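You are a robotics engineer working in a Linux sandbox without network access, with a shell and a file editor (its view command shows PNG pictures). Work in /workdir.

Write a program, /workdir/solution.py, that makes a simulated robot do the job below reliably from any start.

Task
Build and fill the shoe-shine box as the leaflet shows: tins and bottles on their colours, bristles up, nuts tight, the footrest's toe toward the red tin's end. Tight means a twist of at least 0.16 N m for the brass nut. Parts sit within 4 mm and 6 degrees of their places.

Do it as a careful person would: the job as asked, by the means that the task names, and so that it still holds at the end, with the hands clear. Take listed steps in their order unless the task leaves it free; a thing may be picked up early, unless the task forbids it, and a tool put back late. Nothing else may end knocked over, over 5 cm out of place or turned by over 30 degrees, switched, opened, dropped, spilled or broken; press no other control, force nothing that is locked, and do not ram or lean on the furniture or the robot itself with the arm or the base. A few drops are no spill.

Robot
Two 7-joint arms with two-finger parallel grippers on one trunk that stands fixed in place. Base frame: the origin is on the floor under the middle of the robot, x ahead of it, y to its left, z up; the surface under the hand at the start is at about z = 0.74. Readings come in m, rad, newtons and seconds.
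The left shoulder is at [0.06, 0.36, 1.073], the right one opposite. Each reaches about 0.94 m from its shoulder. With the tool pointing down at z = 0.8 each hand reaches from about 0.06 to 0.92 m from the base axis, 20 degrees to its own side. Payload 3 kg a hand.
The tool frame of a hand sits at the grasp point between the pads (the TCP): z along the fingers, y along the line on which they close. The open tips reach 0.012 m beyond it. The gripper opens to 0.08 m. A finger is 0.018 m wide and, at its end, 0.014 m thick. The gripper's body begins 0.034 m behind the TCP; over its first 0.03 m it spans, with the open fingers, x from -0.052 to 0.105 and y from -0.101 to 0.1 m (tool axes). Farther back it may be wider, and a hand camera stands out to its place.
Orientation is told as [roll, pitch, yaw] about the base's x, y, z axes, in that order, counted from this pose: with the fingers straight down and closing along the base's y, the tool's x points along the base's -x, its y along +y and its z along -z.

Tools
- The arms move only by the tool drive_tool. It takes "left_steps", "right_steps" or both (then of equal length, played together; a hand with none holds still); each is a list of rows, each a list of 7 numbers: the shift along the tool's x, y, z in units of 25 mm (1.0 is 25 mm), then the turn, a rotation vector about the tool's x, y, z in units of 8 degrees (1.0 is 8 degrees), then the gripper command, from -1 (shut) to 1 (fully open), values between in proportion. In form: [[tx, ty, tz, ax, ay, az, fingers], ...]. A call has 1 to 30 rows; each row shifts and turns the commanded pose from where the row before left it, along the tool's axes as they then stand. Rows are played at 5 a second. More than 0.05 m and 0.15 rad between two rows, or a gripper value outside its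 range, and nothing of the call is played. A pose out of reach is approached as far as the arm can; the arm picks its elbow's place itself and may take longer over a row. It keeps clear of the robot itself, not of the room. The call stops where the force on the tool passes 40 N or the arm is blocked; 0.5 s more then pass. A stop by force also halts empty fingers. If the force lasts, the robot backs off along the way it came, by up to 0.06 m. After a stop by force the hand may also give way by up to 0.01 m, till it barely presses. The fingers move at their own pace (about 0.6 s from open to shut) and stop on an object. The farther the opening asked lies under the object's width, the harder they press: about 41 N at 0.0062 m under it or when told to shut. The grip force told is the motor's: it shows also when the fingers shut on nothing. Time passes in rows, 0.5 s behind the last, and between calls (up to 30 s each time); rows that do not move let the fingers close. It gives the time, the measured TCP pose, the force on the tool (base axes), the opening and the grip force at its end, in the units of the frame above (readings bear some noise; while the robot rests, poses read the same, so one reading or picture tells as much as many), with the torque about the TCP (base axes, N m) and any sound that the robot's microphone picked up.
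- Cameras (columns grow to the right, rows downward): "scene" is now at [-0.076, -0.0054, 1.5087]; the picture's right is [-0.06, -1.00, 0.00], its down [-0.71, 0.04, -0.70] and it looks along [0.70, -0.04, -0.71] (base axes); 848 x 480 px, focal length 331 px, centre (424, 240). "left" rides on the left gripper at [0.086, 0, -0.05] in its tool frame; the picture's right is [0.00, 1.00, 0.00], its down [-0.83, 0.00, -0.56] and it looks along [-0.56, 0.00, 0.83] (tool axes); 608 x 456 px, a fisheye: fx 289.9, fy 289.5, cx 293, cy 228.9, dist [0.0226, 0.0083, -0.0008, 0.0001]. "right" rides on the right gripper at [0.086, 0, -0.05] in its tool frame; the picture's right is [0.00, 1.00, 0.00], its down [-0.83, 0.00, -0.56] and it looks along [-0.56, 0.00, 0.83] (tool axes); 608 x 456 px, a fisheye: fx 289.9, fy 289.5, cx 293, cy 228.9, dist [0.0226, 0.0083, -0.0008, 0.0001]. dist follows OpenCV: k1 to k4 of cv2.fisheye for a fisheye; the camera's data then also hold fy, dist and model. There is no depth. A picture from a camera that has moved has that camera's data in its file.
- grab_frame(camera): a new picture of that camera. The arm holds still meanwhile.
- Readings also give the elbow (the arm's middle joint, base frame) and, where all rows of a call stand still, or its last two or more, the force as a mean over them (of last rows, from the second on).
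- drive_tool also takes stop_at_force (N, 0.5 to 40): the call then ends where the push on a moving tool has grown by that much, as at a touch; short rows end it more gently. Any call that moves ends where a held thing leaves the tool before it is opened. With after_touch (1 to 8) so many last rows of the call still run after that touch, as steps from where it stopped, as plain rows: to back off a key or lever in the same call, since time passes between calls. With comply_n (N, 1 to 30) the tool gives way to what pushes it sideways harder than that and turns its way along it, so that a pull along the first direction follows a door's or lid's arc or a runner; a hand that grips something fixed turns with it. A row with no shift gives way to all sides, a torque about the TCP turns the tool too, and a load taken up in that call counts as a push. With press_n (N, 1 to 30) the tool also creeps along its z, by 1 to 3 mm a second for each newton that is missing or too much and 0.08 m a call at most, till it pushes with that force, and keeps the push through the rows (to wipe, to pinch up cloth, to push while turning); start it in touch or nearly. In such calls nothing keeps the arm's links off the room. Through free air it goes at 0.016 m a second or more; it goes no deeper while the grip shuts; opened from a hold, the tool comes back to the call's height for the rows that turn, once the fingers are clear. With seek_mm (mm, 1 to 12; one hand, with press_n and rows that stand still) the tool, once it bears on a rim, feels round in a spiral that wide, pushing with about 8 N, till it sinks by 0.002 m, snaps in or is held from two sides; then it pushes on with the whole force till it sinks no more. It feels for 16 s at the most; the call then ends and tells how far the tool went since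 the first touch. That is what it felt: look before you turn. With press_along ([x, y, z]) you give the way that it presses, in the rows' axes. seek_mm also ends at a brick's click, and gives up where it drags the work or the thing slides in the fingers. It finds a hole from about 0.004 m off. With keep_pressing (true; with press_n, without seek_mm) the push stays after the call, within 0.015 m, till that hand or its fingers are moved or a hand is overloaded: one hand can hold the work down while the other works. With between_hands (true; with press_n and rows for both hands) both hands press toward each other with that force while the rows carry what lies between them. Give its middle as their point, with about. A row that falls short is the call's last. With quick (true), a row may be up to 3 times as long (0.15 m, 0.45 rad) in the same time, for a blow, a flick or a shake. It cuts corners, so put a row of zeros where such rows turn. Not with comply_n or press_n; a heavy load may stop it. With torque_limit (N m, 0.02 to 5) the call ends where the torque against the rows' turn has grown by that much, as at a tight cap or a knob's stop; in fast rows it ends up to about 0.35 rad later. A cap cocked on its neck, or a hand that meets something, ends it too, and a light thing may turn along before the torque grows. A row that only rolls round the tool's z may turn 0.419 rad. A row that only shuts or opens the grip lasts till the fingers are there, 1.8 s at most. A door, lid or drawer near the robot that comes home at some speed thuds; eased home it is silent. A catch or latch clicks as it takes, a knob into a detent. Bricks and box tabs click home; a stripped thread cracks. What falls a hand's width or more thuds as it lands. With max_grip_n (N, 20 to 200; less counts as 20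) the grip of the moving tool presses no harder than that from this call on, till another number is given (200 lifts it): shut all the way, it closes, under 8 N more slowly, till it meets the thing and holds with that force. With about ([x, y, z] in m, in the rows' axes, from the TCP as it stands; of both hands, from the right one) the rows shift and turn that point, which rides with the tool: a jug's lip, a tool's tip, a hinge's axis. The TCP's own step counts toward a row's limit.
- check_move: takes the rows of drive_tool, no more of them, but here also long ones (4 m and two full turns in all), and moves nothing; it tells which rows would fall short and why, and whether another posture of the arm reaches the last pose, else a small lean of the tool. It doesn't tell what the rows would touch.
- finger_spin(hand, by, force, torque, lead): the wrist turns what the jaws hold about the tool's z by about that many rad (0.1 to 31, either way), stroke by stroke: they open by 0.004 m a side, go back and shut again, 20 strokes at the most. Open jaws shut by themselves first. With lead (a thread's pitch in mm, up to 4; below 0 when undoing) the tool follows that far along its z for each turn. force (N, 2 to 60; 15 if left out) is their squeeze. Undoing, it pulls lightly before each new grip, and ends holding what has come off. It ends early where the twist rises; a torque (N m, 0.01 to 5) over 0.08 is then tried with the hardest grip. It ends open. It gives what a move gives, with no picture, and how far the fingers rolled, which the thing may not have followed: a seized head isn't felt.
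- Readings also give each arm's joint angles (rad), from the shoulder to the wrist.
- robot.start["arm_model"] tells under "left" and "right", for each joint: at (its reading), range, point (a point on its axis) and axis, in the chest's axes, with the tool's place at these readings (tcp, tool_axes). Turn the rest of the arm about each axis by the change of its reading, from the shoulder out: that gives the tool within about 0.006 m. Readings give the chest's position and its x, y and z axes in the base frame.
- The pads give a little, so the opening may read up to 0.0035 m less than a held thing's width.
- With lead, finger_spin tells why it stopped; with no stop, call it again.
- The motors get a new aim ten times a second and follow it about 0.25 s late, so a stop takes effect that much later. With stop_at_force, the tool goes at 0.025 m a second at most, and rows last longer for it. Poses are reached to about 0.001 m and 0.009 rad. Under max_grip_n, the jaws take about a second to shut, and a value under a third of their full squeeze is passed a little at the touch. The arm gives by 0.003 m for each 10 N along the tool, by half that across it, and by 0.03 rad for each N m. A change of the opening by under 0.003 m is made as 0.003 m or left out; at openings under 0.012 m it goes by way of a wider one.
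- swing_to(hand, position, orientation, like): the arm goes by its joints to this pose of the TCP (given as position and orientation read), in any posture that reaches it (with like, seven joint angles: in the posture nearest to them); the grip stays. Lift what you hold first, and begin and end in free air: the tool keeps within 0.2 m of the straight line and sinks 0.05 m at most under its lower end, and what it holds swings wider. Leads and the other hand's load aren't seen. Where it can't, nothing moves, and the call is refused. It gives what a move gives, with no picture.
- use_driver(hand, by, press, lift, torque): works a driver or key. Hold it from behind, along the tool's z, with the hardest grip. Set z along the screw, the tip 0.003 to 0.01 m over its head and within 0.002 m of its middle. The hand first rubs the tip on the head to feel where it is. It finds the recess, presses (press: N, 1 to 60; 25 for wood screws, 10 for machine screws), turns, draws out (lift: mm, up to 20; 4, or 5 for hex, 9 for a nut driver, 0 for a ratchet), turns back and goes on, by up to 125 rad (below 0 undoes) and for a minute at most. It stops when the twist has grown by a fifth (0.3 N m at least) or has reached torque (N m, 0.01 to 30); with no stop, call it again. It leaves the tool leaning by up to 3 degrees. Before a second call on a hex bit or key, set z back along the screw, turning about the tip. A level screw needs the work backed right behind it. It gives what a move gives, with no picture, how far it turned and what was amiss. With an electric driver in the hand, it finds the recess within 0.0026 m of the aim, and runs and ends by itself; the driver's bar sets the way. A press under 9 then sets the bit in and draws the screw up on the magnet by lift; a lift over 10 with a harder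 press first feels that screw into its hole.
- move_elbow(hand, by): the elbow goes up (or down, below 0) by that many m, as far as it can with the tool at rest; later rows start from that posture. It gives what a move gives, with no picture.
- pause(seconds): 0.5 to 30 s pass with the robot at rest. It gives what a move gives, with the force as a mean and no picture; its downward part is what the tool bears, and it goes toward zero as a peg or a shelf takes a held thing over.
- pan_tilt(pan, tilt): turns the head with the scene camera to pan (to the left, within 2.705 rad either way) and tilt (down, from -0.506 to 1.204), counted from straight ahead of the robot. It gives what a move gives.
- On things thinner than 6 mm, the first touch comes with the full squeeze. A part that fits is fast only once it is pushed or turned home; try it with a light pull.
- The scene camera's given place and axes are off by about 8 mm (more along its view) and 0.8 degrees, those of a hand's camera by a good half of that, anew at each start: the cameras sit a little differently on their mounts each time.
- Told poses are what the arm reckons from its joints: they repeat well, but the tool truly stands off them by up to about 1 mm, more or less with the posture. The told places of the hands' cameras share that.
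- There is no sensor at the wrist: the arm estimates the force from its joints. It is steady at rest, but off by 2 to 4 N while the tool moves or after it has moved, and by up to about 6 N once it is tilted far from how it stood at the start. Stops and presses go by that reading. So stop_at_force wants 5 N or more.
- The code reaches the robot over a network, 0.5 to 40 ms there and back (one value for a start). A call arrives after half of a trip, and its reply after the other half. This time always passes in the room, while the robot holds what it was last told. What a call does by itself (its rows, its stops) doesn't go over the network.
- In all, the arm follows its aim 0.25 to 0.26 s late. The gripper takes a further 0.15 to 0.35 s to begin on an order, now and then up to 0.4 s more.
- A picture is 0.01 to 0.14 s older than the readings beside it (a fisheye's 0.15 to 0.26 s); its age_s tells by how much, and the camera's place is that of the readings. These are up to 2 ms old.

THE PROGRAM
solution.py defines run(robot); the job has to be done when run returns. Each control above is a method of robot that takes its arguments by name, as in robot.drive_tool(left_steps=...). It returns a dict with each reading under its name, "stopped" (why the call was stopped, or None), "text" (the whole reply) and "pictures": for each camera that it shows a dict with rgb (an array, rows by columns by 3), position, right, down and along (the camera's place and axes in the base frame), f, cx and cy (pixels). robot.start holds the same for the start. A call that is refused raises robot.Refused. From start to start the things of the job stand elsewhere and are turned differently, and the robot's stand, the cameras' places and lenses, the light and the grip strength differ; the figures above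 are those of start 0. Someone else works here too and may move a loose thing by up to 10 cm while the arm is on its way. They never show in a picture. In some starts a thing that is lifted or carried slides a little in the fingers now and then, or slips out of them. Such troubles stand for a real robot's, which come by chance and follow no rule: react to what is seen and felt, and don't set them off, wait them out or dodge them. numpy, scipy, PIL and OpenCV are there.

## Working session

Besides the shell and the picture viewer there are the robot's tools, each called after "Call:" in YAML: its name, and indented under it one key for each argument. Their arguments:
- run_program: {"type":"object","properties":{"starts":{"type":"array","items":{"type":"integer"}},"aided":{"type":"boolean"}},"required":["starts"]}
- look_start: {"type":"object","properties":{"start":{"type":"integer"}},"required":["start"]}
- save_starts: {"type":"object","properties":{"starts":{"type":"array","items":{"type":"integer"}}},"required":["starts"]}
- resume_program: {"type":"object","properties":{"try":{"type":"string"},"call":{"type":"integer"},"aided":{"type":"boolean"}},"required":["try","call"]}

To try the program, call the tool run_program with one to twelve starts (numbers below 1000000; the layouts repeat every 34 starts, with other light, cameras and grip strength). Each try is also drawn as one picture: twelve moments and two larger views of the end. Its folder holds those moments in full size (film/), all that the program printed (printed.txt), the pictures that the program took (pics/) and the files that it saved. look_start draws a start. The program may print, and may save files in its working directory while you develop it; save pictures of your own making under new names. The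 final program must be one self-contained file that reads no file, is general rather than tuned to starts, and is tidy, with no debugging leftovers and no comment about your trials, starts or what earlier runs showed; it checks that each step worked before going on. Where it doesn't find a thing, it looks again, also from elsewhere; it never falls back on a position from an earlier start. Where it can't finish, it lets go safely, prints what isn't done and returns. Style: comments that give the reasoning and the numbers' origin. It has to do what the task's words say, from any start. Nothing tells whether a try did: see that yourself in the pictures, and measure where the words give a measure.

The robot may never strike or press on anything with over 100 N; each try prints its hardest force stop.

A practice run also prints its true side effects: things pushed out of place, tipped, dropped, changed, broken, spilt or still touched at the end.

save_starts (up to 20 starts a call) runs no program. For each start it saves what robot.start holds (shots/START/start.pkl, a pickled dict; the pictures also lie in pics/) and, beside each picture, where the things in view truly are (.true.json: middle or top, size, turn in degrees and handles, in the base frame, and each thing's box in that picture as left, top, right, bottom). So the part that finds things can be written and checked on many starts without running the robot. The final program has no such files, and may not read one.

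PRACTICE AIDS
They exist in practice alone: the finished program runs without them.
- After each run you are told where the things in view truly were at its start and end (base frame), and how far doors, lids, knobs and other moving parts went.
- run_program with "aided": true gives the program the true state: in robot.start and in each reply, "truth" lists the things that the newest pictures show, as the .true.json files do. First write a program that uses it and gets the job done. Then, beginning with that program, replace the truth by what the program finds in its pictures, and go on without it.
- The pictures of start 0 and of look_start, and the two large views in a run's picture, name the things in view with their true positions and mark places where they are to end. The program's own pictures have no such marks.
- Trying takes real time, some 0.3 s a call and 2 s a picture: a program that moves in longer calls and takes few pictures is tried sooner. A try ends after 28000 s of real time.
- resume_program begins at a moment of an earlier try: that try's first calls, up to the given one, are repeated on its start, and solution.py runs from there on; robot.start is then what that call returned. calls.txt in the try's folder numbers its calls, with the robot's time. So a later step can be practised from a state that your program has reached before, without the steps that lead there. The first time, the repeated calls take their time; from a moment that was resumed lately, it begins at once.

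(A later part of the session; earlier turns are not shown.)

```bash
cd /workdir; ls runs | tail -5; cat runs/012_start1/log.txt | cut -c1-220 | head -150
```

```text
010_start33
010_start9
011_start0
012_start1
012_start11
right [655.58 -40.2  767.95] 0.4467060655766112
left [656.36 -39.76 767.07] 0.472447159454211
== red tin right 0.7 [ 0.  0. 21.] lean 0
  reg [0.34 0.03 0.07] [ 0.02 -0.01 -0.03] 0.29
  fit [ 0.23 -0.42 -1.72 -0.54  1.32 -0.  ] 0.40
   pre est-true [ 0.24 -0.42 -1.72]
  at t=56.4 err [-0.03 -0.4   0.04] [0.03 0.18 0.37] F [1.3, -3.1, 0.6] gap 0.0619 0.1 
  shut t=58.2 err [-0.13 -0.4   0.04] [0.03 0.18 0.37] F [1.2, -3.0, 0.6] gap 0.0504 27.1 
  over t=64.6 err [-0.71 -0.08 -0.98] [0.07 0.04 0.17] F [-0.2, 0.6, 0.0] gap 0.0504 26.9 
  reg [-0.    0.25 -0.07] [ 0.26 -0.12 -0.06] 0.37
  inhand [-1.73  0.55  1.21] [-0.09 -1.53 -0.01] sd [0.43 0.19 0.37] [0.41 0.4  0.5 ] 0.38
   hover est-true [ 0.51  0.72 -2.35]
  settled t=71.0 err [ 0.2  -0.25 -0.25] [ 0.05 -0.11  0.04] F [2.0, 0.1, -0.4] gap 0.0504 26.6 
  touch t=73.2 err [-0.29 -0.37  0.15] [ 0.05 -0.11  0.04] F [0.5, -0.9, 0.8] gap 0.0504 26.7 
  down t=74.1 err [-0.09 -0.17 -0.85] [ 0.21 -0.15  0.04] F [-0.7, -1.3, 4.8] gap 0.0504 27.2 
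  reg [ 0.03  0.27 -0.11] [ 0.1  -0.06  0.02] 0.42
  done [-0.3  -0.59 -0.7 ] [ 0.45 -0.28  0.03] 0.39
   done est-true [-0.35  0.33 -1.95]
== brown tin right 0.7 [ 0.  0. 21.] lean 0
  reg [ 0.25 -0.1  -0.59] [ 0.12 -0.04 -0.01] 0.32
  fit [ 0.71 -0.1  -0.96 -0.5   1.39 -0.  ] 0.42
   pre est-true [ 0.72 -0.1  -0.96]
  at t=88.1 err [0.06 0.43 0.17] [ 0.05  0.05 -0.12] F [0.6, -0.9, 0.9] gap 0.0616 0.0 
  shut t=89.7 err [0.06 0.43 0.07] [ 0.05  0.05 -0.12] F [0.7, -0.9, 0.8] gap 0.0504 27.4 
  over t=96.0 err [-0.24  0.17  0.45] [ 0.09  0.03 -0.36] F [-1.2, -0.9, -0.8] gap 0.0504 27.3 
  reg [ 0.14  0.42 -0.21] [ 0.08 -0.12  0.03] 0.42
  inhand [-1.34  0.13  0.7 ] [ 0.08 -1.48 -0.01] sd [0.43 0.19 0.38] [0.41 0.4  0.5 ] 0.32
   hover est-true [ 0.19  0.96 -1.17]
  settled t=105.1 err [-0.28  0.07 -0.45] [ 0.11  0.1  -0.12] F [0.6, 0.0, 0.4] gap 0.0504 26.6 
  touch t=107.2 err [0.03 0.08 0.15] [ 0.11  0.1  -0.12] F [0.6, -1.0, -0.3] gap 0.0504 26.2 
  down t=108.1 err [-0.07 -0.12 -0.25] [ 0.08 -0.01  0.12] F [-1.3, -0.6, 4.6] gap 0.0504 26.5 
  reg [-0.25  0.39  0.  ] [ 0.1  -0.02  0.01] 0.47
  done [-0.58 -0.94 -0.32] [ 0.48 -0.16  0.11] 0.32
   done est-true [-0.61 -0.03 -1.58]
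== black tin right 0.7 [ 0.  0. 21.] lean 0
  reg [ 0.49  0.16 -0.7 ] [ 0.18 -0.04  0.08] 0.40
  fit [-0.19 -0.31 -1.15 -0.31  0.63 -0.  ] 0.45
   pre est-true [-0.18 -0.31 -1.15]
  at t=121.5 err [0.47 0.27 0.07] [ 0.2   0.32 -0.02] F [0.5, -1.1, 2.1] gap 0.0616 0.1 
  shut t=123.1 err [-0.53  0.27  0.37] [ 0.2   0.32 -0.02] F [0.2, -1.5, 1.4] gap 0.0504 27.1 
  over t=129.0 err [ 0.09 -0.07  1.1 ] [0.12 0.07 0.18] F [1.0, -1.6, -0.2] gap 0.0504 27.5 
  reg [-0.26  0.25  0.05] [ 0.08 -0.05  0.07] 0.46
  inhand [-1.05  0.62  0.28] [ 0.24 -1.18 -0.  ] sd [0.37 0.17 0.32] [0.38 0.38 0.5 ] 0.50
   hover est-true [ 0.29  1.13 -1.72]
  settled t=139.6 err [ 0.33 -0.01 -0.29] [ 0.11  0.21 -0.04] F [0.6, 0.5, 1.1] gap 0.0504 26.4 
  touch t=141.7 err [ 0.05 -0.6   0.21] [ 0.11  0.21 -0.04] F [0.0, 0.4, 1.1] gap 0.0504 26.6 
  down t=142.6 err [ 0.25  0.2  -0.39] [ 0.4   0.19 -0.04] F [0.0, 0.8, 5.5] gap 0.0504 26.7 
  reg [-0.22  0.39  0.09] [-0.01 -0.03  0.07] 0.54
  done [-0.3  -0.57 -0.35] [ 0.56 -0.01 -0.04] 0.45
   done est-true [-0.3   0.33 -1.6 ]
== brush right 1.5 [ 0.  0. 17.] lean 10
  reg [0. 0. 0.] [0. 0. 0.] 0.00
  fit [ 0.62  0.48 -0.7  -1.56 -1.16 -1.05] 0.38
   pre est-true [ 0.6  0.5 -0.7]
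  at t=158.3 err [ 0.14  0.1  -0.4 ] [ 0.03 -0.21 -0.11] F [-0.7, 0.4, 1.8] gap 0.0374 0.0 
  shut t=159.7 err [ 0.14  0.1  -0.4 ] [ 0.14 -0.21 -0.11] F [-0.7, 0.3, 2.0] gap 0.0274 26.7 
  over t=166.4 err [ 0.88  1.11 -0.59] [-0.09 -0.27 -0.17] F [1.4, 0.1, 0.4] gap 0.0274 27.6 
  reg [-0.29  0.52 -0.11] [-0.23 -0.2   0.05] 0.39
  inhand [-0.2   0.77 -0.43] [ 0.09 -0.44  0.03] sd [0.27 0.14 0.42] [0.35 0.52 0.27] 0.36
   hover est-true [ 0.3   0.16 -0.  ]
  settled t=176.8 err [-0.4  -0.4  -0.31] [-0.05 -0.06  0.26] F [0.8, -0.6, 1.5] gap 0.0274 26.7 
  touch t=179.1 err [-0.21  0.07  1.09] [ 0.07 -0.06  0.26] F [0.2, -0.7, 2.5] gap 0.0274 27.2 stopped in row 8 (right hand): the force on the tool changed by as much as was asked; the commanded 
  reg [-0.26  0.26  0.07] [-0.24 -0.06  0.08] 0.37
  seek t=187.7 err [-5.67 -2.85  0.39] [-0.21 -0.59 -0.38] F [0.0, 0.9, 0.6] gap 0.0274 27.0 stopped in row 5 (right hand): it sank and bears again, or is held from two sides; the commanded pos
{'stopped': 'stopped in row 5 (right hand): it sank and bears again, or is held from two sides; the commanded pose is now the measured one', 'time': 187.7, "right joints allow a turn about the tool's z of": [3.665, -2.96
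  down t=188.6 err [-5.47 -2.95  0.39] [-0.21 -0.59 -0.38] F [-0.9, 1.6, 5.6] gap 0.0274 26.9 
  reg [-2.49 -0.96  0.65] [-0.16  0.09  0.19] 0.26
  done [-2.75 -2.13  1.06] [-0.28 -0.25 -0.28] 0.29
   done est-true [2.18 1.45 0.26]
== dauber right 0.0 [ 0.  0. 42.] lean 0
  reg [-2.45 -0.59 -1.76] [ 0.04 -0.04  0.19] 0.26
  fit [ 2.26  0.68 -0.26 -0.88 -1.73 -0.  ] 0.42
   pre est-true [ 2.21  0.71 -0.26]
  at t=205.1 err [-0.34  0.09 -0.9 ] [0.08 0.07 0.08] F [0.0, -1.9, 0.1] gap 0.0252 0.0 
  shut t=206.4 err [-0.34  0.19 -0.7 ] [0.08 0.07 0.08] F [-0.1, -1.7, 0.1] gap 0.0151 27.0 
  over t=214.2 err [ 0.22  0.47 -0.54] [ 0.17  0.1  -0.04] F [0.7, -0.2, -0.3] gap 0.0151 26.9 
  reg [-1.84  0.52  0.92] [-0.45  0.14  0.15] 0.21
  inhand [-1.14  0.39 -1.13] [-0.26  1.38 -0.01] sd [1.2  0.28 0.69] [0.42 1.24 0.5 ] 0.19
   hover est-true [ 1.48 -0.09 -1.62]
  settled t=224.6 err [0.43 0.28 0.5 ] [-0.16 -0.01 -0.22] F [1.1, -1.2, -1.1] gap 0.0151 26.8 
  touch t=226.6 err [0.36 0.45 5.91] [-0.12 -0.08 -0.11] F [1.4, -2.3, -0.4] gap 0.0151 27.2 stopped in row 8 (right hand): the force on the tool changed by as much as was asked; the commanded 
  reg [-1.48  0.71  1.12] [-0.15  0.14  0.1 ] 0.20
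  seek t=232.2 err [-3.07 -1.89 -0.43] [-0.26  0.3  -0.11] F [1.3, -1.7, 0.4] gap 0.0151 26.8 stopped in row 5 (right hand): it sank and bears again, or is held from two sides; the commanded pos
{'stopped': 'stopped in row 5 (right hand): it sank and bears again, or is held from two sides; the commanded pose is now the measured one', 'time': 232.2, "right joints allow a turn about the tool's z of": [3.316, -3.14
  down t=232.9 err [-3.07 -1.79 -0.43] [-0.31  0.31 -0.11] F [0.2, -1.9, 3.4] gap 0.0151 27.4 
  reg [-2.47 -0.52 -0.36] [-0.21  0.23  0.4 ] 0.27
  done [-2.88 -1.67 -0.24] [-0.47  0.12 -0.1 ] 0.24
   done est-true [ 2.17  0.56 -1.54]
== blue bottle right 0.0 [ 0.  0. 47.] lean 0
  reg [-3.36 -2.13 -0.74] [0.03 0.1  0.05] 0.29
  fit [ 3.02  1.91 -0.92 -0.74 -0.96 -0.  ] 0.48
   pre est-true [ 2.98  1.94 -0.92]
  at t=247.3 err [ 0.58 -0.1   0.15] [-0.18  0.27 -0.11] F [0.9, 0.2, -0.3] gap 0.0382 0.1 
  shut t=248.6 err [ 0.58 -0.1   0.15] [-0.22  0.4  -0.05] F [0.8, 0.2, -0.4] gap 0.027 26.8 
  over t=255.3 err [ 0.44  0.69 -0.94] [-0.1  -0.04  0.09] F [-0.1, 0.2, -0.3] gap 0.027 27.1 
  reg [-1.59 -0.91  1.64] [-0.25 -0.    0.09] 0.21
  inhand [-1.65  0.93  0.28] [-0.13 -1.1   0.01] sd [0.88 0.13 0.68] [0.24 0.89 0.5 ] 0.31
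   hover est-true [ 0.88  2.16 -3.17]
  settled t=265.9 err [-0.42  0.18 -0.25] [-0.08 -0.08 -0.07] F [0.3, -1.5, -0.9] gap 0.027 27.2 
  touch t=268.3 err [-0.1   0.33  4.05] [ 0.01 -0.16 -0.07] F [0.4, -1.6, -0.6] gap 0.027 27.0 stopped in row 8 (right hand): the force on the tool changed by as much as was asked; the commanded 
  reg [-1.53 -0.74  0.77] [-0.37  0.14  0.1 ] 0.23
  seek t=271.9 err [-1.65 -0.62 -0.59] [ 0.69  0.2  -0.1 ] F [1.0, 0.1, 0.3] gap 0.027 26.9 stopped in row 5 (right hand): it sank and bears again, or is held from two sides; the commanded pos
{'stopped': 'stopped in row 5 (right hand): it sank and bears again, or is held from two sides; the commanded pose is now the measured one', 'time': 271.9, "right joints allow a turn about the tool's z of": [3.142, -3.14
  down t=272.6 err [-1.65 -0.52 -0.59] [ 0.66  0.09 -0.1 ] F [0.1, -0.7, 3.7] gap 0.027 27.2 
  reg [-3.33 -1.27 -0.26] [-0.19  0.17  0.09] 0.35
  done [-0.22 -0.23 -0.5 ] [ 0.77  0.14 -0.12] 0.45
   done est-true [ 2.88  2.25 -2.15]
== white bottle right 0.0 [ 0.  0. 47.] lean 0
  reg [-3.06 -1.22 -0.79] [ 0.11  0.03 -0.12] 0.34
  fit [ 2.94  0.88 -1.26  2.68  0.37 -0.  ] 0.33
   pre est-true [ 2.95  0.78 -1.26]
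  at t=288.3 err [0.48 0.61 0.19] [ 0.03 -0.16  0.06] F [0.3, -1.6, -0.8] gap 0.0378 0.0 
  shut t=289.6 err [-0.02  0.51  0.29] [ 0.08 -0.06  0.06] F [0.5, -1.4, -0.6] gap 0.027 27.4 
  over t=296.5 err [0.76 0.37 0.19] [ 0.2  -0.06 -0.14] F [0.1, -1.6, 0.5] gap 0.027 27.0 
  reg [ 0.19  0.17 -1.88] [-0.1   0.06 -0.29] 0.16
  inhand [-0.88  0.9   0.36] [ 0.16 -0.79  0.02] sd [0.94 0.13 0.69] [0.28 0.82 0.5 ] 0.41
   hover est-true [-0.71  0.65  0.56]
  settled t=305.6 err [ 0.07  0.03 -0.19] [-0.01 -0.09 -0.17] F [1.0, -1.0, -0.2] gap 0.027 27.0 
  touch t=307.4 err [0.48 0.35 8.51] [-0.01 -0.09 -0.11] F [2.0, -0.8, 0.6] gap 0.027 26.7 stopped in row 7 (right hand): the force on the tool changed by as much as was asked; the commanded 
  reg [ 0.54 -0.28 -1.08] [-0.09  0.06 -0.16] 0.15
  seek t=313.8 err [-3.74  0.29  1.5 ] [ 0.36  0.23 -0.3 ] F [0.7, -0.7, -1.2] gap 0.027 27.0 stopped in row 5 (right hand): it sank and bears again, or is held from two sides; the commanded pos
{'stopped': 'stopped in row 5 (right hand): it sank and bears again, or is held from two sides; the commanded pose is now the measured one', 'time': 313.8, "right joints allow a turn about the tool's z of": [3.142, -3.14
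  down t=314.8 err [-3.64  0.29  1.5 ] [ 0.36  0.23 -0.3 ] F [-2.3, -3.0, 5.5] gap 0.027 27.3 
  reg [-1.94  0.25 -2.17] [-0.16  0.15  0.05] 0.24
  done [-1.92 -1.2   2.49] [ 0.5   0.41 -0.29] 0.47
   done est-true [ 1.35 -0.54  0.83]
== divider right 1.4 [-30.   0.  33.] lean 0
  reg [0. 0. 0.] [0. 0. 0.] 0.00
  fit [-0.84  0.96 -0.37  1.07 -8.25  0.48] 0.47
   pre est-true [-0.97  0.94 -0.37]
  at t=329.0 err [0.69 0.42 0.14] [ 0.08  0.02 -0.16] F [0.8, -0.4, -1.0] gap 0.0158 0.1 
  shut t=330.3 err [0.59 0.32 0.14] [ 0.08  0.02 -0.16] F [0.8, -0.8, -0.4] gap 0.005 27.0 
  over t=337.0 err [0.12 0.33 0.25] [-0.17 -0.05 -0.08] F [2.7, 0.3, -0.6] gap 0.005 26.7 
  reg [-2.04 -0.63  0.8 ] [-0.16  0.11  0.31] 0.17
  inhand [ 0.43  0.79 -1.26] [ 0.38 -1.02 -0.21] sd [0.22 0.15 1.46] [0.21 1.36 0.13] 0.61
   hover est-true [1.67 0.68 0.84]
  settled t=343.4 err [-0.22 -0.26 -0.38] [ 0.04 -0.02  0.16] F [-0.1, -1.2, -0.1] gap 0.005 27.2 
  touch t=345.6 err [ 0.22  0.88 11.93] [-0.25 -0.13  0.22] F [-0.4, 0.4, 5.0] gap 0.005 27.4 
  down t=346.8 err [ 0.43  0.88 11.73] [ 0.04 -0.07  0.16] F [0.6, -1.3, 0.5] gap 0.005 26.9 stopped in row 4 (right hand): the force on the tool changed by as much as was asked; the commanded 
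  reg [-2.3  -0.67  0.47] [-0.1   0.16  0.37] 0.23
  done [ 4.09  0.84 11.83] [ 0.05 -0.63 -1.05] 0.48
   done est-true [ 7.92  3.83 10.33]
== side board right 0.2 [-30.   0.  38.] lean 0
  reg [ 0.    0.5  -0.12] [0.01 0.   0.02] 0.40
  fit [-1.24  0.31  0.   -1.79  3.51  1.28] 0.48
   pre est-true [-1.16  0.35  0.  ]
  at t=361.4 err [-0.22  0.18 -0.69] [-0.18  0.15  0.06] F [1.0, -1.2, -1.3] gap 0.0151 0.0 
  shut t=362.7 err [-0.22  0.18 -0.49] [-0.18  0.15  0.06] F [1.1, -1.5, -1.3] gap 0.0054 26.6 
  over t=370.5 err [1.28 0.96 0.27] [0.01 0.23 0.14] F [0.6, 0.5, -1.1] gap 0.0054 27.2 
  reg [-2.14 -0.95  0.2 ] [-0.26  0.06  0.1 ] 0.30
```

```bash
cd /workdir/dev; wc -l src/*.py x2.py lib.py
```

```text
    5 src/00_head.py
  219 src/10_geom.py
   93 src/20_shapes.py
  140 src/30_vision.py
   72 src/35_base.py
   80 src/40_world.py
  139 src/50_arm.py
  150 src/60_plan.py
  106 x2.py
  105 lib.py
 1109 total
```

```bash
cd /workdir; grep -v "^  reg\|pre est\|  shut\|  over" runs/012_start11/log.txt | cut -c1-170 | sed -n 1,400p | grep -v "settled\|  at t" 
```

```text
right [755.46   9.8  767.72] 0.5190010638153151
left [755.68  10.28 767.14] 0.5704212857978653
== red tin right 0.7 [ 0.  0. 21.] lean 0
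  fit [ 0.17 -0.15 -0.98 -0.54  0.5   0.  ] 0.45
  inhand [-0.29 -0.7   1.21] [-0.01 -1.8  -0.  ] sd [0.45 0.19 0.38] [0.39 0.41 0.5 ] 0.44
   hover est-true [-0.49  0.78 -1.61]
  touch t=74.8 err [ 0.25 -0.11  0.73] [0.08 0.04 0.06] F [0.4, 1.4, 0.2] gap 0.0503 39.8 
  down t=75.8 err [ 0.55 -0.11 -0.37] [0.31 0.04 0.11] F [-1.0, 0.5, 3.6] gap 0.0503 39.7 
  done [ 0.47 -1.5  -0.43] [ 0.49 -0.02  0.11] 0.45
   done est-true [-0.54 -0.6  -1.68]
== brown tin right 0.7 [ 0.  0. 21.] lean 0
  fit [ 0.16 -0.15 -1.32 -0.07  0.79  0.  ] 0.50
  inhand [-1.79 -0.6   2.78] [-0.19 -0.79 -0.01] sd [0.5  0.22 0.42] [0.42 0.44 0.5 ] 0.36
   hover est-true [ 0.46  2.52 -4.04]
  touch t=110.7 err [0.3  0.47 1.49] [0.03 0.04 0.06] F [0.7, 2.3, 2.0] gap 0.0503 39.3 
  down t=111.7 err [-0.19  0.87 -2.21] [0.17 0.12 0.06] F [1.2, 2.9, 2.4] gap 0.0503 40.0 
  done [-0.28 -1.45 -1.32] [0.72 0.05 0.06] 0.44
   done est-true [-0.27  0.42 -2.57]
== black tin right 1.5 [ 0.  0. 21.] lean 10
  fit [ 0.53  0.41 -1.63  0.77  0.11 -0.  ] 0.58
  inhand [-2.14 -0.55  0.38] [ 0.08 -1.63 -0.01] sd [0.53 0.22 0.42] [0.37 0.41 0.5 ] 0.47
   hover est-true [ 0.31  2.58 -2.38]
  touch t=141.9 err [0.23 0.73 0.3 ] [-0.09  0.08  0.06] F [0.2, 1.0, 0.8] gap 0.0503 39.5 
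  down t=142.8 err [ 0.33  0.63 -0.1 ] [ 0.21 -0.09  0.06] F [-0.6, 2.5, 3.6] gap 0.0503 39.7 
  done [ 0.22 -1.35 -0.77] [ 0.6  -0.27  0.05] 0.52
   done est-true [ 0.17  0.53 -2.02]
== brush right 3.6 [ 0.  0. 17.] lean 0
  fit [-0.77 -0.35  0.97 -0.61 -0.52 -0.73] 0.50
  inhand [-0.06 -0.61  0.4 ] [-0.03 -0.14 -0.18] sd [0.25 0.13 0.37] [0.35 0.49 0.23] 0.46
   hover est-true [ 0.15 -0.55  0.98]
  touch t=179.4 err [0.19 0.41 2.08] [ 0.04  0.12 -0.11] F [-0.1, 0.2, 3.0] gap 0.0269 40.1 
  down t=180.3 err [1.19 0.31 1.68] [ 0.21 -0.11  0.01] F [-0.3, 1.1, 6.6] gap 0.0269 39.4 
  done [1.13 0.42 1.83] [ 0.04 -0.04  0.02] 0.37
   done est-true [ 0.12 -0.1   1.03]
== dauber right 1.5 [ 0.  0. 50.] lean 30
  fit [ 0.42 -0.53 -0.86  0.2  -1.42 -0.  ] 0.39
  inhand [ 0.35 -0.39 -1.63] [ 0.26  0.15 -0.15] sd [1.28 0.27 0.98] [0.43 2.23 0.48] 0.25
   hover est-true [-0.24  0.48 -0.95]
  touch t=210.4 err [-0.51  0.17  1.04] [ 0.24 -0.13  0.06] F [0.7, 1.6, -0.4] gap 0.0156 40.3 
  down t=211.4 err [-0.41  0.27  1.04] [ 0.09 -0.16  0.  ] F [-1.5, 1.3, 5.4] gap 0.0156 40.3 
  done [-0.75  0.26  0.28] [ 0.23 -0.03  0.  ] 0.31
   done est-true [-0.76 -0.85 -1.02]
== blue bottle left 1.0 [ 0.  0. 69.] lean 20
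  fit [-0.27  1.68 -1.41 -3.   -2.6  -0.  ] 0.51
  inhand [ 0.12  0.05 -0.43] [ 0.01 -0.96 -0.02] sd [0.66 0.23 0.46] [0.31 0.64 0.48] 0.39
   hover est-true [-0.73 -0.66 -2.05]
  touch t=263.6 err [ 0.61 -0.3   0.41] [-0.04 -0.07  0.14] F [0.9, 0.6, -2.0] gap 0.0218 40.8 
  down t=264.6 err [ 0.81 -0.3   0.31] [-0.14 -0.13  0.14] F [-0.6, 1.5, 3.3] gap 0.0218 39.9 
  done [ 0.83 -0.1  -0.05] [-0.29 -0.13  0.14] 0.54
   done est-true [-0.25  0.09 -1.7 ]
== white bottle left 0.3 [ 0.  0. 69.] lean 10
  fit [-0.7   0.94 -1.37 -2.74 -0.98  0.  ] 0.46
  inhand [ 2.21  0.05 -1.4 ] [ 0.15 -2.13 -0.04] sd [0.58 0.21 0.43] [0.28 0.53 0.49] 0.48
   hover est-true [-1.34  1.55 -0.06]
  touch t=303.1 err [ 0.3  -0.25  2.25] [ 0.16 -0.11  0.06] F [-0.4, -0.7, 1.0] gap 0.0218 39.9 
  down t=304.0 err [ 0.5  -0.35  2.25] [ 0.08 -0.03  0.05] F [-3.3, 0.5, 8.4] gap 0.0218 39.9 
  done [0.19 0.11 1.08] [-0.28 -0.35  0.04] 0.58
   done est-true [-1.05  0.3  -0.57]
== divider left 2.2 [30.  0. 33.] lean 10
  fit [0.16 0.02 0.16 0.03 0.   0.9 ] 0.55
  inhand [-0.1   0.03 -1.14] [ 0.02 -0.72  0.16] sd [2.86 0.13 0.85] [0.49 0.38 0.13] 0.59
   hover est-true [-0.06 -0.06  1.03]
  touch t=341.6 err [-0.38 -0.06 10.23] [-0.04  0.   -0.05] F [0.4, 0.7, -1.0] gap 0.0051 39.9 
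  down t=343.5 err [0.42 0.17 2.43] [-0.44  0.   -0.05] F [1.3, 1.8, -0.2] gap 0.0051 39.3 stopped in row 5 (left hand): the force on the tool changed by as much as was a
  done [ 0.34 -0.05  2.07] [-0.48 -0.01 -0.  ] 0.78
   done est-true [0.33 1.08 0.57]
== side board right 6.5 [-90.   0.  44.] lean 30
  fit [-0.32 -0.04 -0.45  1.47  0.25 -0.98] 0.53
  inhand [ 0.11 -0.62 -0.59] [-0.04 -0.72 -0.28] sd [1.09 0.25 1.69] [0.39 2.13 0.42] 0.58
   hover est-true [-0.53 -0.39  1.  ]
  touch t=387.8 err [ 0.05  0.29 36.09] [ 0.13 -0.08  0.04] F [-0.2, 2.4, 0.9] gap 0.0051 39.6 
  down t=391.5 err [ 0.27 -0.92  0.88] [ 0.65 -0.08  0.15] F [-2.9, 0.9, 6.5] gap 0.0051 39.8 
  done [ 0.12 -0.45  1.82] [ 0.77 -0.07  0.16] 0.56
   done est-true [ 0.1  -0.73  0.82]
== side board left 1.0 [-45.   0.  38.] lean 10
  fit [0.53 0.39 0.24 1.37 0.7  0.48] 0.59
  inhand [ 0.3   0.1  -1.09] [-0.03 -0.74  0.09] sd [0.27 0.14 0.83] [0.23 0.48 0.13] 0.62
   hover est-true [ 0.23 -0.29  0.61]
  touch t=429.2 err [ 0.01 -0.01 35.17] [ 0.03 -0.02 -0.17] F [0.6, 1.0, -3.8] gap 0.0051 39.8 
  down t=433.4 err [ 0.26 -0.47  0.97] [-0.43 -0.25 -0.25] F [0.3, 1.0, -1.6] gap 0.0051 40.1 stopped in row 16 (left hand): the force on the tool changed by as much as w
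  done [-0.3  -0.96  1.4 ] [-0.37 -0.32  0.01] 0.61
   done est-true [-0.42  0.18  0.4 ]
== end board left 1.4 [-30.   0. 106.] lean 20
  fit [ 0.13  0.27 -0.11  2.26 -0.57  0.53] 0.58
  inhand [ 0.2   0.52 -0.48] [-0.29  0.24 -0.19] sd [0.41 0.11 0.33] [0.14 0.24 0.17] 0.68
   hover est-true [-0.36 -0.15 -1.8 ]
  touch t=462.7 err [-0.54  0.1  35.73] [-0.12  0.03 -0.02] F [2.3, 2.0, -2.2] gap 0.0117 39.9 
  down t=466.4 err [ 0.69  0.1  -0.17] [-0.12 -0.08 -0.02] F [-0.2, 2.1, 4.6] gap 0.0117 40.0 
  done [ 0.48 -0.06  0.18] [-0.08 -0.38 -0.08] 0.56
   done est-true [-0.97  0.04 -0.82]
== end board left 1.1 [ 30.   0. 106.] lean 0
  fit [ 0.05 -0.01 -0.06 -2.83  0.54 -4.55] 0.61
  inhand [-0.    0.55 -0.88] [-0.01 -0.06 -0.18] sd [0.15 0.11 0.45] [0.29 0.57 0.09] 0.60
   hover est-true [-0.87  0.48 -0.29]
  touch t=500.8 err [ 0.52  0.06 35.74] [-0.17  0.    0.01] F [0.4, -0.4, -0.8] gap 0.0117 40.4 
  down t=504.6 err [0.09 0.03 1.34] [-0.17  0.    0.01] F [-3.7, 0.2, 5.3] gap 0.0117 40.4 
  done [-0.38 -0.59  0.46] [-0.21  0.18  0.01] 0.59
   done est-true [-0.16 -0.34 -0.54]
== bridge left 1.6 [-20.   0.  20.] lean 0
  fit [-0.11  0.1  -1.3   0.21 -0.15 -1.26] 0.61
  inhand [ 1.08  0.12 -0.11] [-0.03 -0.02 -0.02] sd [0.43 0.12 0.2 ] [0.48 0.16 0.07] 0.72
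   hover est-true [-0.59 -0.23 -0.49]
  ref end board [0. 0. 0.] [0. 0. 0.] 0.00
  ref end board [ 0.17 -0.21 -0.2 ] [0.01 0.02 0.07] 0.65
  touch t=539.4 err [-0.38  0.5  22.  ] [ 0.06  0.05 -0.1 ] F [0.8, 0.4, 0.2] gap 0.0355 40.6 
  down t=541.9 err [-0.13  0.23  0.5 ] [-0.06  0.05 -0.1 ] F [0.3, 0.3, 3.5] gap 0.0355 39.8 
  done [-0.73  0.2   0.77] [0.09 0.02 0.08] 0.68
   done est-true [-0.81  0.09 -0.23]
== nut right 0.5 [ 0.  0. 15.] lean 0
  fit [-1.63 -0.7  -0.5  -0.   -0.15  0.  ] 0.66
  inhand [-0.5  -0.62  1.46] [-0.04  0.61 -0.  ] sd [1.09 0.22 0.74] [0.49 1.36 0.5 ] 0.48
   hover est-true [-0.9  -0.93 -0.71]
  ref end board [ 0.04 -0.25 -0.42] [0.19 0.05 0.09] 0.54
  ref end board [0. 0. 0.] [0. 0. 0.] 0.00
  touch t=583.1 err [ 0.09  0.41 10.98] [0.01 0.03 0.08] F [0.4, 0.4, -0.3] gap 0.0257 40.0 
  spin t=647.6 err [0.8  1.32 7.58] [ -0.54  -1.48 179.13] F [-0.3, 1.7, 1.3] gap 0.041 0.1 
time: 647.6

{'stopped': None, 'time': 647.6, 'fingers rolled': 18.85, 'strokes': 7}
   spun est-true [ 0.1   1.07 20.29]
  spin t=711.7 err [-0.72  1.34  4.71] [ -1.76  -1.59 178.98] F [0.4, 2.0, 2.0] gap 0.0406 0.0 
time: 711.7

{'stopped': None, 'time': 711.7, 'fingers rolled': 15.708, 'strokes': 6}
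   spun est-true [ 1.1   1.07 22.29]
  spin t=751.6 err [-1.38  1.08  4.93] [   1.02    0.83 -142.9 ] F [0.0, 0.1, 1.0] gap 0.0394 0.1 the twist at the wrist rose to the torque asked for
time: 751.6

{'stopped': 'the twist at the wrist rose to the torque asked for', 'time': 751.6, 'fingers rolled': 5.812, 'strokes': 4}
   spun est-true [ 1.1   1.07 23.29]
  done [-0.44  0.6  -0.08] [  0.01  -0.14 -90.  ] 0.49
   done est-true [-0.71  0.06 -1.08]
nut NO PLAN
== footrest right 0.6 [ 0.  0. 21.] lean 10
  fit [-0.38 -1.34 -0.54 -3.72 -0.74 -1.18] 0.49
  inhand [ 0.04 -0.78  0.88] [ 0.24 -0.26 -0.4 ] sd [0.1  0.13 0.1 ] [0.32 0.13 0.17] 0.54
   hover est-true [-1.02 -1.54 -0.43]
  ref bridge [-0.55  0.    0.  ] [ 0.01 -0.02 -0.16] 0.51
  touch t=783.9 err [ 0.68  0.36 12.97] [ 0.04  0.11 -0.08] F [1.4, 0.2, -0.4] gap 0.0503 40.2 stopped in row 7 (right hand): the force on the tool changed by as much as 
  seek t=789.5 err [ 0.25 -1.93  0.68] [-0.14 -0.45 -0.06] F [-0.5, 1.1, 1.5] gap 0.0503 39.7 stopped in row 5 (right hand): it sank and bears again, or is held from two 
{'stopped': 'stopped in row 5 (right hand): it sank and bears again, or is held from two sides; the commanded pose is now the measured one', 'time': 789.5, "right joints 
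  down t=790.5 err [ 0.25 -1.93  0.68] [-0.14 -0.57 -0.08] F [-2.0, 1.0, 6.1] gap 0.0503 39.8 
  done [ 0.64 -2.11  1.91] [-0.2  -0.54 -0.25] 0.52
   done est-true [-0.84 -1.66  0.61]
```

```bash
cd /workdir/dev; cat src/10_geom.py src/20_shapes.py
```

```text
# ---------------------------------------------------------------------------
# Poses are 4 x 4 matrices, lengths are metres unless they say mm.
# ---------------------------------------------------------------------------

MM = 0.001
DEG = np.pi / 180
UP = np.array([0.0, 0.0, 1.0])


def frame(position=(0, 0, 0), turn=(0, 0, 0)):
    """A pose from a position and a rotation vector."""
    T = np.eye(4)
    T[:3, :3] = cv2.Rodrigues(np.array(turn, float))[0]
    T[:3, 3] = position
    return T


def shift(x=0.0, y=0.0, z=0.0):
    return frame((x, y, z))


def turn(x=0.0, y=0.0, z=0.0):
    return frame(turn=(x, y, z))


def inverse(T):
    out = np.eye(4)
    out[:3, :3] = T[:3, :3].T
    out[:3, 3] = -T[:3, 3] @ T[:3, :3]
    return out


def carry(T, points):
    return np.asarray(points) @ T[:3, :3].T + T[:3, 3]


def rotation_vector(T):
    return Rotation.from_matrix(T[:3, :3]).as_rotvec()


def nudged(T, move=(0, 0, 0), spin=(0, 0, 0), about=None):
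    """T turned about a point (its own origin if none) and moved, both in the outer axes."""
    about = T[:3, 3] if about is None else np.asarray(about)
    return frame(about + move, spin) @ frame(-about) @ T


def between(A, B, share):
    """The pose that lies this share of the way from A to B."""
    return nudged(A, share * (B[:3, 3] - A[:3, 3]), share * rotation_vector(B @ inverse(A)))


def apart(A, B):
    """Distance and angle between two poses."""
    return np.linalg.norm(A[:3, 3] - B[:3, 3]), np.linalg.norm(rotation_vector(A @ inverse(B)))


def unit(v):
    return v / (np.linalg.norm(v, axis=-1, keepdims=True) + 1e-12)


def heading(v):
    return np.arctan2(v[1], v[0])


def tilt(T):
    """Angle between a thing's z axis and the vertical."""
    return np.arccos(np.clip(T[2, 2], -1, 1))


def wrapped(angle):
    return (angle + np.pi) % (2 * np.pi) - np.pi


# ---------------------------------------------------------------------------
# Shapes: every thing is a few convex solids. The same shape serves to find
# the thing in pictures, to tell what it hides and to keep the hands off it.
# ---------------------------------------------------------------------------

EDGE_STEP = 3 * MM   # spacing of the points on edges, about 6 px in a close picture
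SKIN_STEP = 5 * MM   # spacing of the points on faces, well under a finger's thickness


def spread(a, b, step):
    """Evenly spaced points between a and b, without the ends."""
    n = max(1, int(round(np.linalg.norm(b - a) / step)))
    return a + (b - a) * ((np.arange(n) + 0.5) / n)[:, None]


class Solid:
    """A convex body between two level outlines (mm, anticlockwise).

    rims tells whether the lower and the upper outline show as edges; they do not where the solid
    merges into another of the same colour. A solid that is not hiding only adds its edges: a
    painted disc, a hole's mouth or a low ring.
    """

    def __init__(self, low, high, z0, z1, colour=None, rims=(True, True), hiding=True):
        n = len(low)
        low = np.c_[low, np.full(n, z0)] * MM
        high = np.c_[high, np.full(n, z1)] * MM
        after = np.roll(np.arange(n), -1)
        sides = unit(np.cross(low[after] - low, high - low + UP * 1e-9))
        self.normals = np.vstack([sides, -UP, UP])
        self.offsets = np.r_[np.sum(sides * low, 1), -z0 * MM, z1 * MM]
        self.corners = np.vstack([low, high])
        self.colour, self.hiding = colour, hiding

        lines = [(high[i], high[after[i]], i, n + 1, rims[1]) for i in range(n)]
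        if z1 > z0:
            lines += [(low[i], low[after[i]], i, n, rims[0]) for i in range(n)]
            lines += [(low[i], high[i], (i - 1) % n, i, sides[i - 1] @ sides[i] < 0.75) for i in range(n)]
        # One row for each edge point: place, direction, the normals of its two faces, crease or not.
        self.edges = np.array([[*point, *unit(b - a), *self.normals[f if z1 > z0 else g], *self.normals[g], crease]
                               for a, b, f, g, crease in lines for point in spread(a, b, EDGE_STEP)])

        # One row for each skin point: place, normal.
        skin = []
        stride = max(1, int(SKIN_STEP / np.linalg.norm(low[after] - low, axis=1).max()))
        for i in range(0, n, stride):
            m = max(1, int(round(np.linalg.norm(low[after[i]] - low[i]) / SKIN_STEP)))
            for share in (np.arange(m) + 0.5) / m:
                ends = [ring[i] + share * (ring[after[i]] - ring[i]) for ring in (low, high)]
                skin += [[*point, *sides[i]] for point in spread(*ends, SKIN_STEP)]
        for ring, normal in ((low, -UP), (high, UP)):
            (x0, y0, z), (x1, y1, _) = ring.min(0), ring.max(0)
            grid = np.array([[x, y, z] for x in spread(np.r_[x0], np.r_[x1], SKIN_STEP)[:, 0]
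                             for y in spread(np.r_[y0], np.r_[y1], SKIN_STEP)[:, 0]])
            inside = (grid @ sides.T <= self.offsets[:n]).all(1)
            skin += [[*point, *normal] for point in grid[inside]]
        self.skin = np.array(skin)

    def depth(self, points):
        """How far the points lie inside (negative outside), by the nearest face."""
        return (self.offsets - points @ self.normals.T).min(-1)

    def hides(self, points, eye, grow):
        """Which of the points the solid, grown by so much, hides from the eye."""
        near = points @ self.normals.T - self.offsets - grow
        far = self.normals @ eye - self.offsets - grow
        with np.errstate(divide='ignore', invalid='ignore'):
            crossing = near / (near - far)
        enter = np.where(near > 0, np.where(far > 0, np.inf, crossing), 0).max(1)
        leave = np.where((near <= 0) & (far > 0), crossing, 1).min(1)
        return enter < leave


def circle(radius, x=0.0, y=0.0):
    n = int(np.clip(4 * round(radius / 2), 16, 48))
    angles = np.arange(n) * 2 * np.pi / n
    # The polygon is given the circle's mean radius.
    return np.c_[np.cos(angles), np.sin(angles)] * radius * (1 + (np.pi / n) ** 2 / 3) + (x, y)


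def oblong(x0, x1, y0, y1):
    (x0, x1), (y0, y1) = sorted((x0, x1)), sorted((y0, y1))
    return np.array([[x0, y0], [x1, y0], [x1, y1], [x0, y1]], float)


def block(x0, x1, y0, y1, z0, z1, colour=None, **more):
    outline = oblong(x0, x1, y0, y1)
    return Solid(outline, outline, z0, z1, colour, **more)


def rod(radius, z0, z1, colour=None, x=0.0, y=0.0, top=None, **more):
    outline = circle(radius, x, y)
    return Solid(outline, (outline - (x, y)) * (top or radius) / radius + (x, y), z0, z1, colour, **more)


def disc(radius, z, x=0.0, y=0.0, colour=None):
    return rod(radius, z, z, colour, x, y, hiding=False)


class Shape:
    def __init__(self, *solids):
        self.solids = solids
        self.bodies = [s for s in solids if s.hiding]
        self.edges = np.vstack([s.edges for s in solids])
        self.corners = np.vstack([s.corners for s in solids])
        self.low, self.high = self.corners.min(0), self.corners.max(0)
        self.centre = (self.low + self.high) / 2
        self.radius = np.linalg.norm(self.corners - self.centre, axis=1).max()
        skin = np.vstack([s.skin for s in solids])
        colours = np.concatenate([[s.colour or ''] * len(s.skin) for s in solids])
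        outside = self.depth(skin[:, :3] + 0.3 * MM * skin[:, 3:]) < 0
        self.skin, self.colours = skin[outside], colours[outside]
        self.points = np.vstack([self.skin[:, :3], self.corners])

    def depth(self, points):
        return np.max([s.depth(points) for s in self.bodies] + [np.full(points.shape[:-1], -1.0)], 0)

    def hides(self, points, eye, grow):
        hidden = np.zeros(len(points), bool)
        sight = points - eye
        for solid in self.bodies:
            # Only lines of sight that pass the solid's bounding ball need the full test.
            centre = solid.corners.mean(0)
            reach = np.linalg.norm(solid.corners - centre, axis=1).max() + 2 * abs(grow)
            share = np.clip(sight @ (centre - eye) / np.sum(sight * sight, 1), 0, 1)
            close = ~hidden & (np.linalg.norm(eye + share[:, None] * sight - centre, axis=1) < reach)
            if close.any():
                hidden[close] = solid.hides(points[close], eye, grow)
        return hidden

    def outline(self, eye):
        """The edge points that the eye sees: places, directions, and which lie on a silhouette."""
        e = self.edges
        sight = unit(eye - e[:, :3])
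        one, other = np.sum(e[:, 6:9] * sight, 1), np.sum(e[:, 9:12] * sight, 1)
        silhouette = (one > 0) != (other > 0)
        chosen = np.flatnonzero(silhouette | ((e[:, 12] > 0) & (one > 0) & (other > 0)))
        chosen = chosen[~self.hides(e[chosen, :3] + 0.6 * MM * sight[chosen], eye, -0.1 * MM)]
        return e[chosen, :3], e[chosen, 3:6], silhouette[chosen]

    def faces(self, eye):
        """The skin points that the eye sees squarely enough, and their colours."""
        sight = unit(eye - self.skin[:, :3])
        chosen = np.flatnonzero((np.sum(self.skin[:, 3:] * sight, 1) > 0.3) & (self.colours != ''))
        chosen = chosen[~self.hides(self.skin[chosen, :3] + 0.6 * MM * sight[chosen], eye, -0.1 * MM)]
        return self.skin[chosen, :3], self.colours[chosen]
# ---------------------------------------------------------------------------
# The kit. All sizes are in mm and were measured in close pictures of the parts.
# A part's origin is the middle of the face that it stands on in the box.
# ---------------------------------------------------------------------------


def tin(colour):
    return Shape(rod(25, 0, 12, 'metal'), rod(25.75, 12, 21.5, colour))


def bottle(colour):
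    return Shape(rod(13.8, 0, 52.5, colour), rod(13.8, 52.5, 60.5, colour, top=9.5, rims=(False, False)),
                 rod(10.8, 60.5, 76.7, 'black'))


def plank(length, thickness, height, colour, *more):
    return Shape(block(-length / 2, length / 2, -thickness / 2, thickness / 2, 0, height, colour), *more)


STUD_Y, STUD_TOP, END_HEIGHT, BRIDGE_HEIGHT, PEG_X, PEG_LENGTH = 128, 138, 110, 14, 30, 12
SOLE = np.array([(77.4, 7.7), (72.4, 16), (62.6, 19.1), (30.9, 26), (22, 25.8), (-70, 18.6), (-74, 11.8)])
SOLE = np.vstack([SOLE, SOLE[::-1] * (1, -1)])

SHAPES = {
    'black tin': tin('black'), 'brown tin': tin('brown'), 'red tin': tin('red'),
    'blue bottle': bottle('blue'), 'white bottle': bottle('white'),
    'dauber': Shape(rod(10.8, 0, 10, 'felt'), rod(11, 10, 14.5, 'beech', rims=(True, False)),
                    rod(7.1, 14.5, 57.4, 'beech', top=7.8, rims=(False, True))),
    'brush': Shape(block(-41, 41, -13.6, 13.6, 0, 13.5, 'beech', rims=(True, False)),
                   Solid(oblong(-36.4, 36.4, -10.7, 10.7), oblong(-37.2, 37.2, -11.3, 11.3), 13.5, 32.4, 'black')),
    'nut': Shape(rod(8.4, 0, 5.5, 'brass'), rod(12.95, 5.5, 16, 'brass'), disc(2.8, 16)),
    'divider': plank(232.7, 5.7, 31, 'beech'),
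    'side board': plank(229.3, 5.7, 42, 'walnut'),
    'end board': plank(132, 11.7, END_HEIGHT, 'walnut', rod(2.8, END_HEIGHT, STUD_TOP, 'steel')),
    'bridge': plank(286, 36, BRIDGE_HEIGHT, 'walnut', *[disc(radius, BRIDGE_HEIGHT, end * x) for end in (-1, 1)
                                                         for radius, x in ((3.4, STUD_Y), (4.1, PEG_X))]),
    # The toe points along x. The pegs reach below the origin, into the bridge.
    'footrest': Shape(rod(3.6, -PEG_LENGTH, 0, 'steel', PEG_X), rod(3.6, -PEG_LENGTH, 0, 'steel', -PEG_X),
                      block(-37.2, 37.2, -7.5, 7.5, 0, 18.4, 'steel'), Solid(SOLE, SOLE, 18.4, 25.4, 'steel'),
                      block(-35.3, -30.8, -19.2, 19.2, 25.4, 33.4, 'steel')),
}

# The box's axes: origin in the middle of the base's top, y along the box, the tins' row at -x.
SEATS = {'black tin': (-37, 73), 'brown tin': (-37, 0), 'red tin': (-37, -73),
         'white bottle': (41, 88), 'blue bottle': (41, 42), 'dauber': (41, -1), 'brush': (37, -66.5)}
RING_HEIGHT, FRAME_HEIGHT, FORK_HEIGHT, POST_HEIGHT = 6.3, 7, 16, 42


def base_shape():
    solids = [block(-92.4, 92.4, -144.2, 144.2, -14, 0, 'walnut')]
    for name, paint, colour in (('black tin', 23, 'black'), ('brown tin', 23, 'brown'), ('red tin', 23, 'red'),
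                                ('white bottle', 11, 'white'), ('blue bottle', 11, 'blue'), ('dauber', 8, 'felt')):
        x, y = SEATS[name]
        solids += [rod(paint + 7.4, 0, RING_HEIGHT, None, x, y, hiding=False), disc(paint + 5, RING_HEIGHT, x, y),
                   disc(paint, 0.6, x, y, colour)]
    x, y = SEATS['brush']
    for end in (-1, 1):
        solids += [block(x - 18, x + 18, y + end * 42.7, y + end * 45.3, 0, FRAME_HEIGHT),
                   block(-7.4, 7.4, end * 117.6, end * 120.8, 0, FORK_HEIGHT)]
        for side in (-1, 1):
            solids += [block(x + side * 15.4, x + side * 18, y + end * 14.3, y + end * 42.7, 0, FRAME_HEIGHT),
                       block(side * 3.8, side * 7.4, end * 105.2, end * 117.6, 0, FORK_HEIGHT)]
            # A corner post, and the cheeks of its slots for a side board and an end board.
            solids += [block(side * x0, side * x1, end * y0, end * y1, 0, POST_HEIGHT) for x0, x1, y0, y1 in
                       ((67.1, 84.9, 117, 138.9), (67.1, 72.6, 109.1, 117), (79.4, 84.9, 109.1, 117),
                        (59.1, 67.1, 117, 121.4), (59.1, 67.1, 134.5, 138.9))]
    return Shape(*solids)


BASE = base_shape()

# Colours as the cameras give them when the work board's beech reads as listed here.
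PALETTE = {'beech': (185, 150, 105), 'walnut': (115, 70, 50), 'table': (135, 135, 142), 'black': (38, 36, 36), 'brown': (135, 80, 50),
           'red': (175, 45, 45), 'blue': (45, 80, 145), 'white': (200, 195, 185), 'felt': (135, 130, 115),
           'brass': (170, 125, 35), 'steel': (140, 140, 142), 'metal': (120, 100, 70)}


def hand_blocks(opening):
    """The hand as blocks in the tool's axes (x0, x1, y0, y1, z0, z1), from the robot's description and pictures of it."""
    g = opening / 2 / MM
    finger = [(-9, 9, g, g + 14, -8, 12), (-10, 10, g + 2, g + 20, -18, -5), (-10.5, 10.5, g + 6, g + 26, -34, -14)]
    return np.array(finger + [(x0, x1, -y1, -y0, z0, z1) for x0, x1, y0, y1, z0, z1 in finger] + [
        (-22, 22, -101, 101, -105, -34),     # body
        (-52, -22, -17, 17, -82, -42),       # plug
        (66, 107, -19, 19, -82, -43),        # camera
        (22, 82, -19, 19, -100, -66),        # its strut
        (-46, 95, -46, 46, -165, -105),      # last link with its nose
        (-50, 50, -50, 50, -260, -165)])     # wrist


def hand_shape(opening):
    """The part of the hand that its own camera sees."""
    return Shape(*[block(*sides) for sides in hand_blocks(opening)[:7]])
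```

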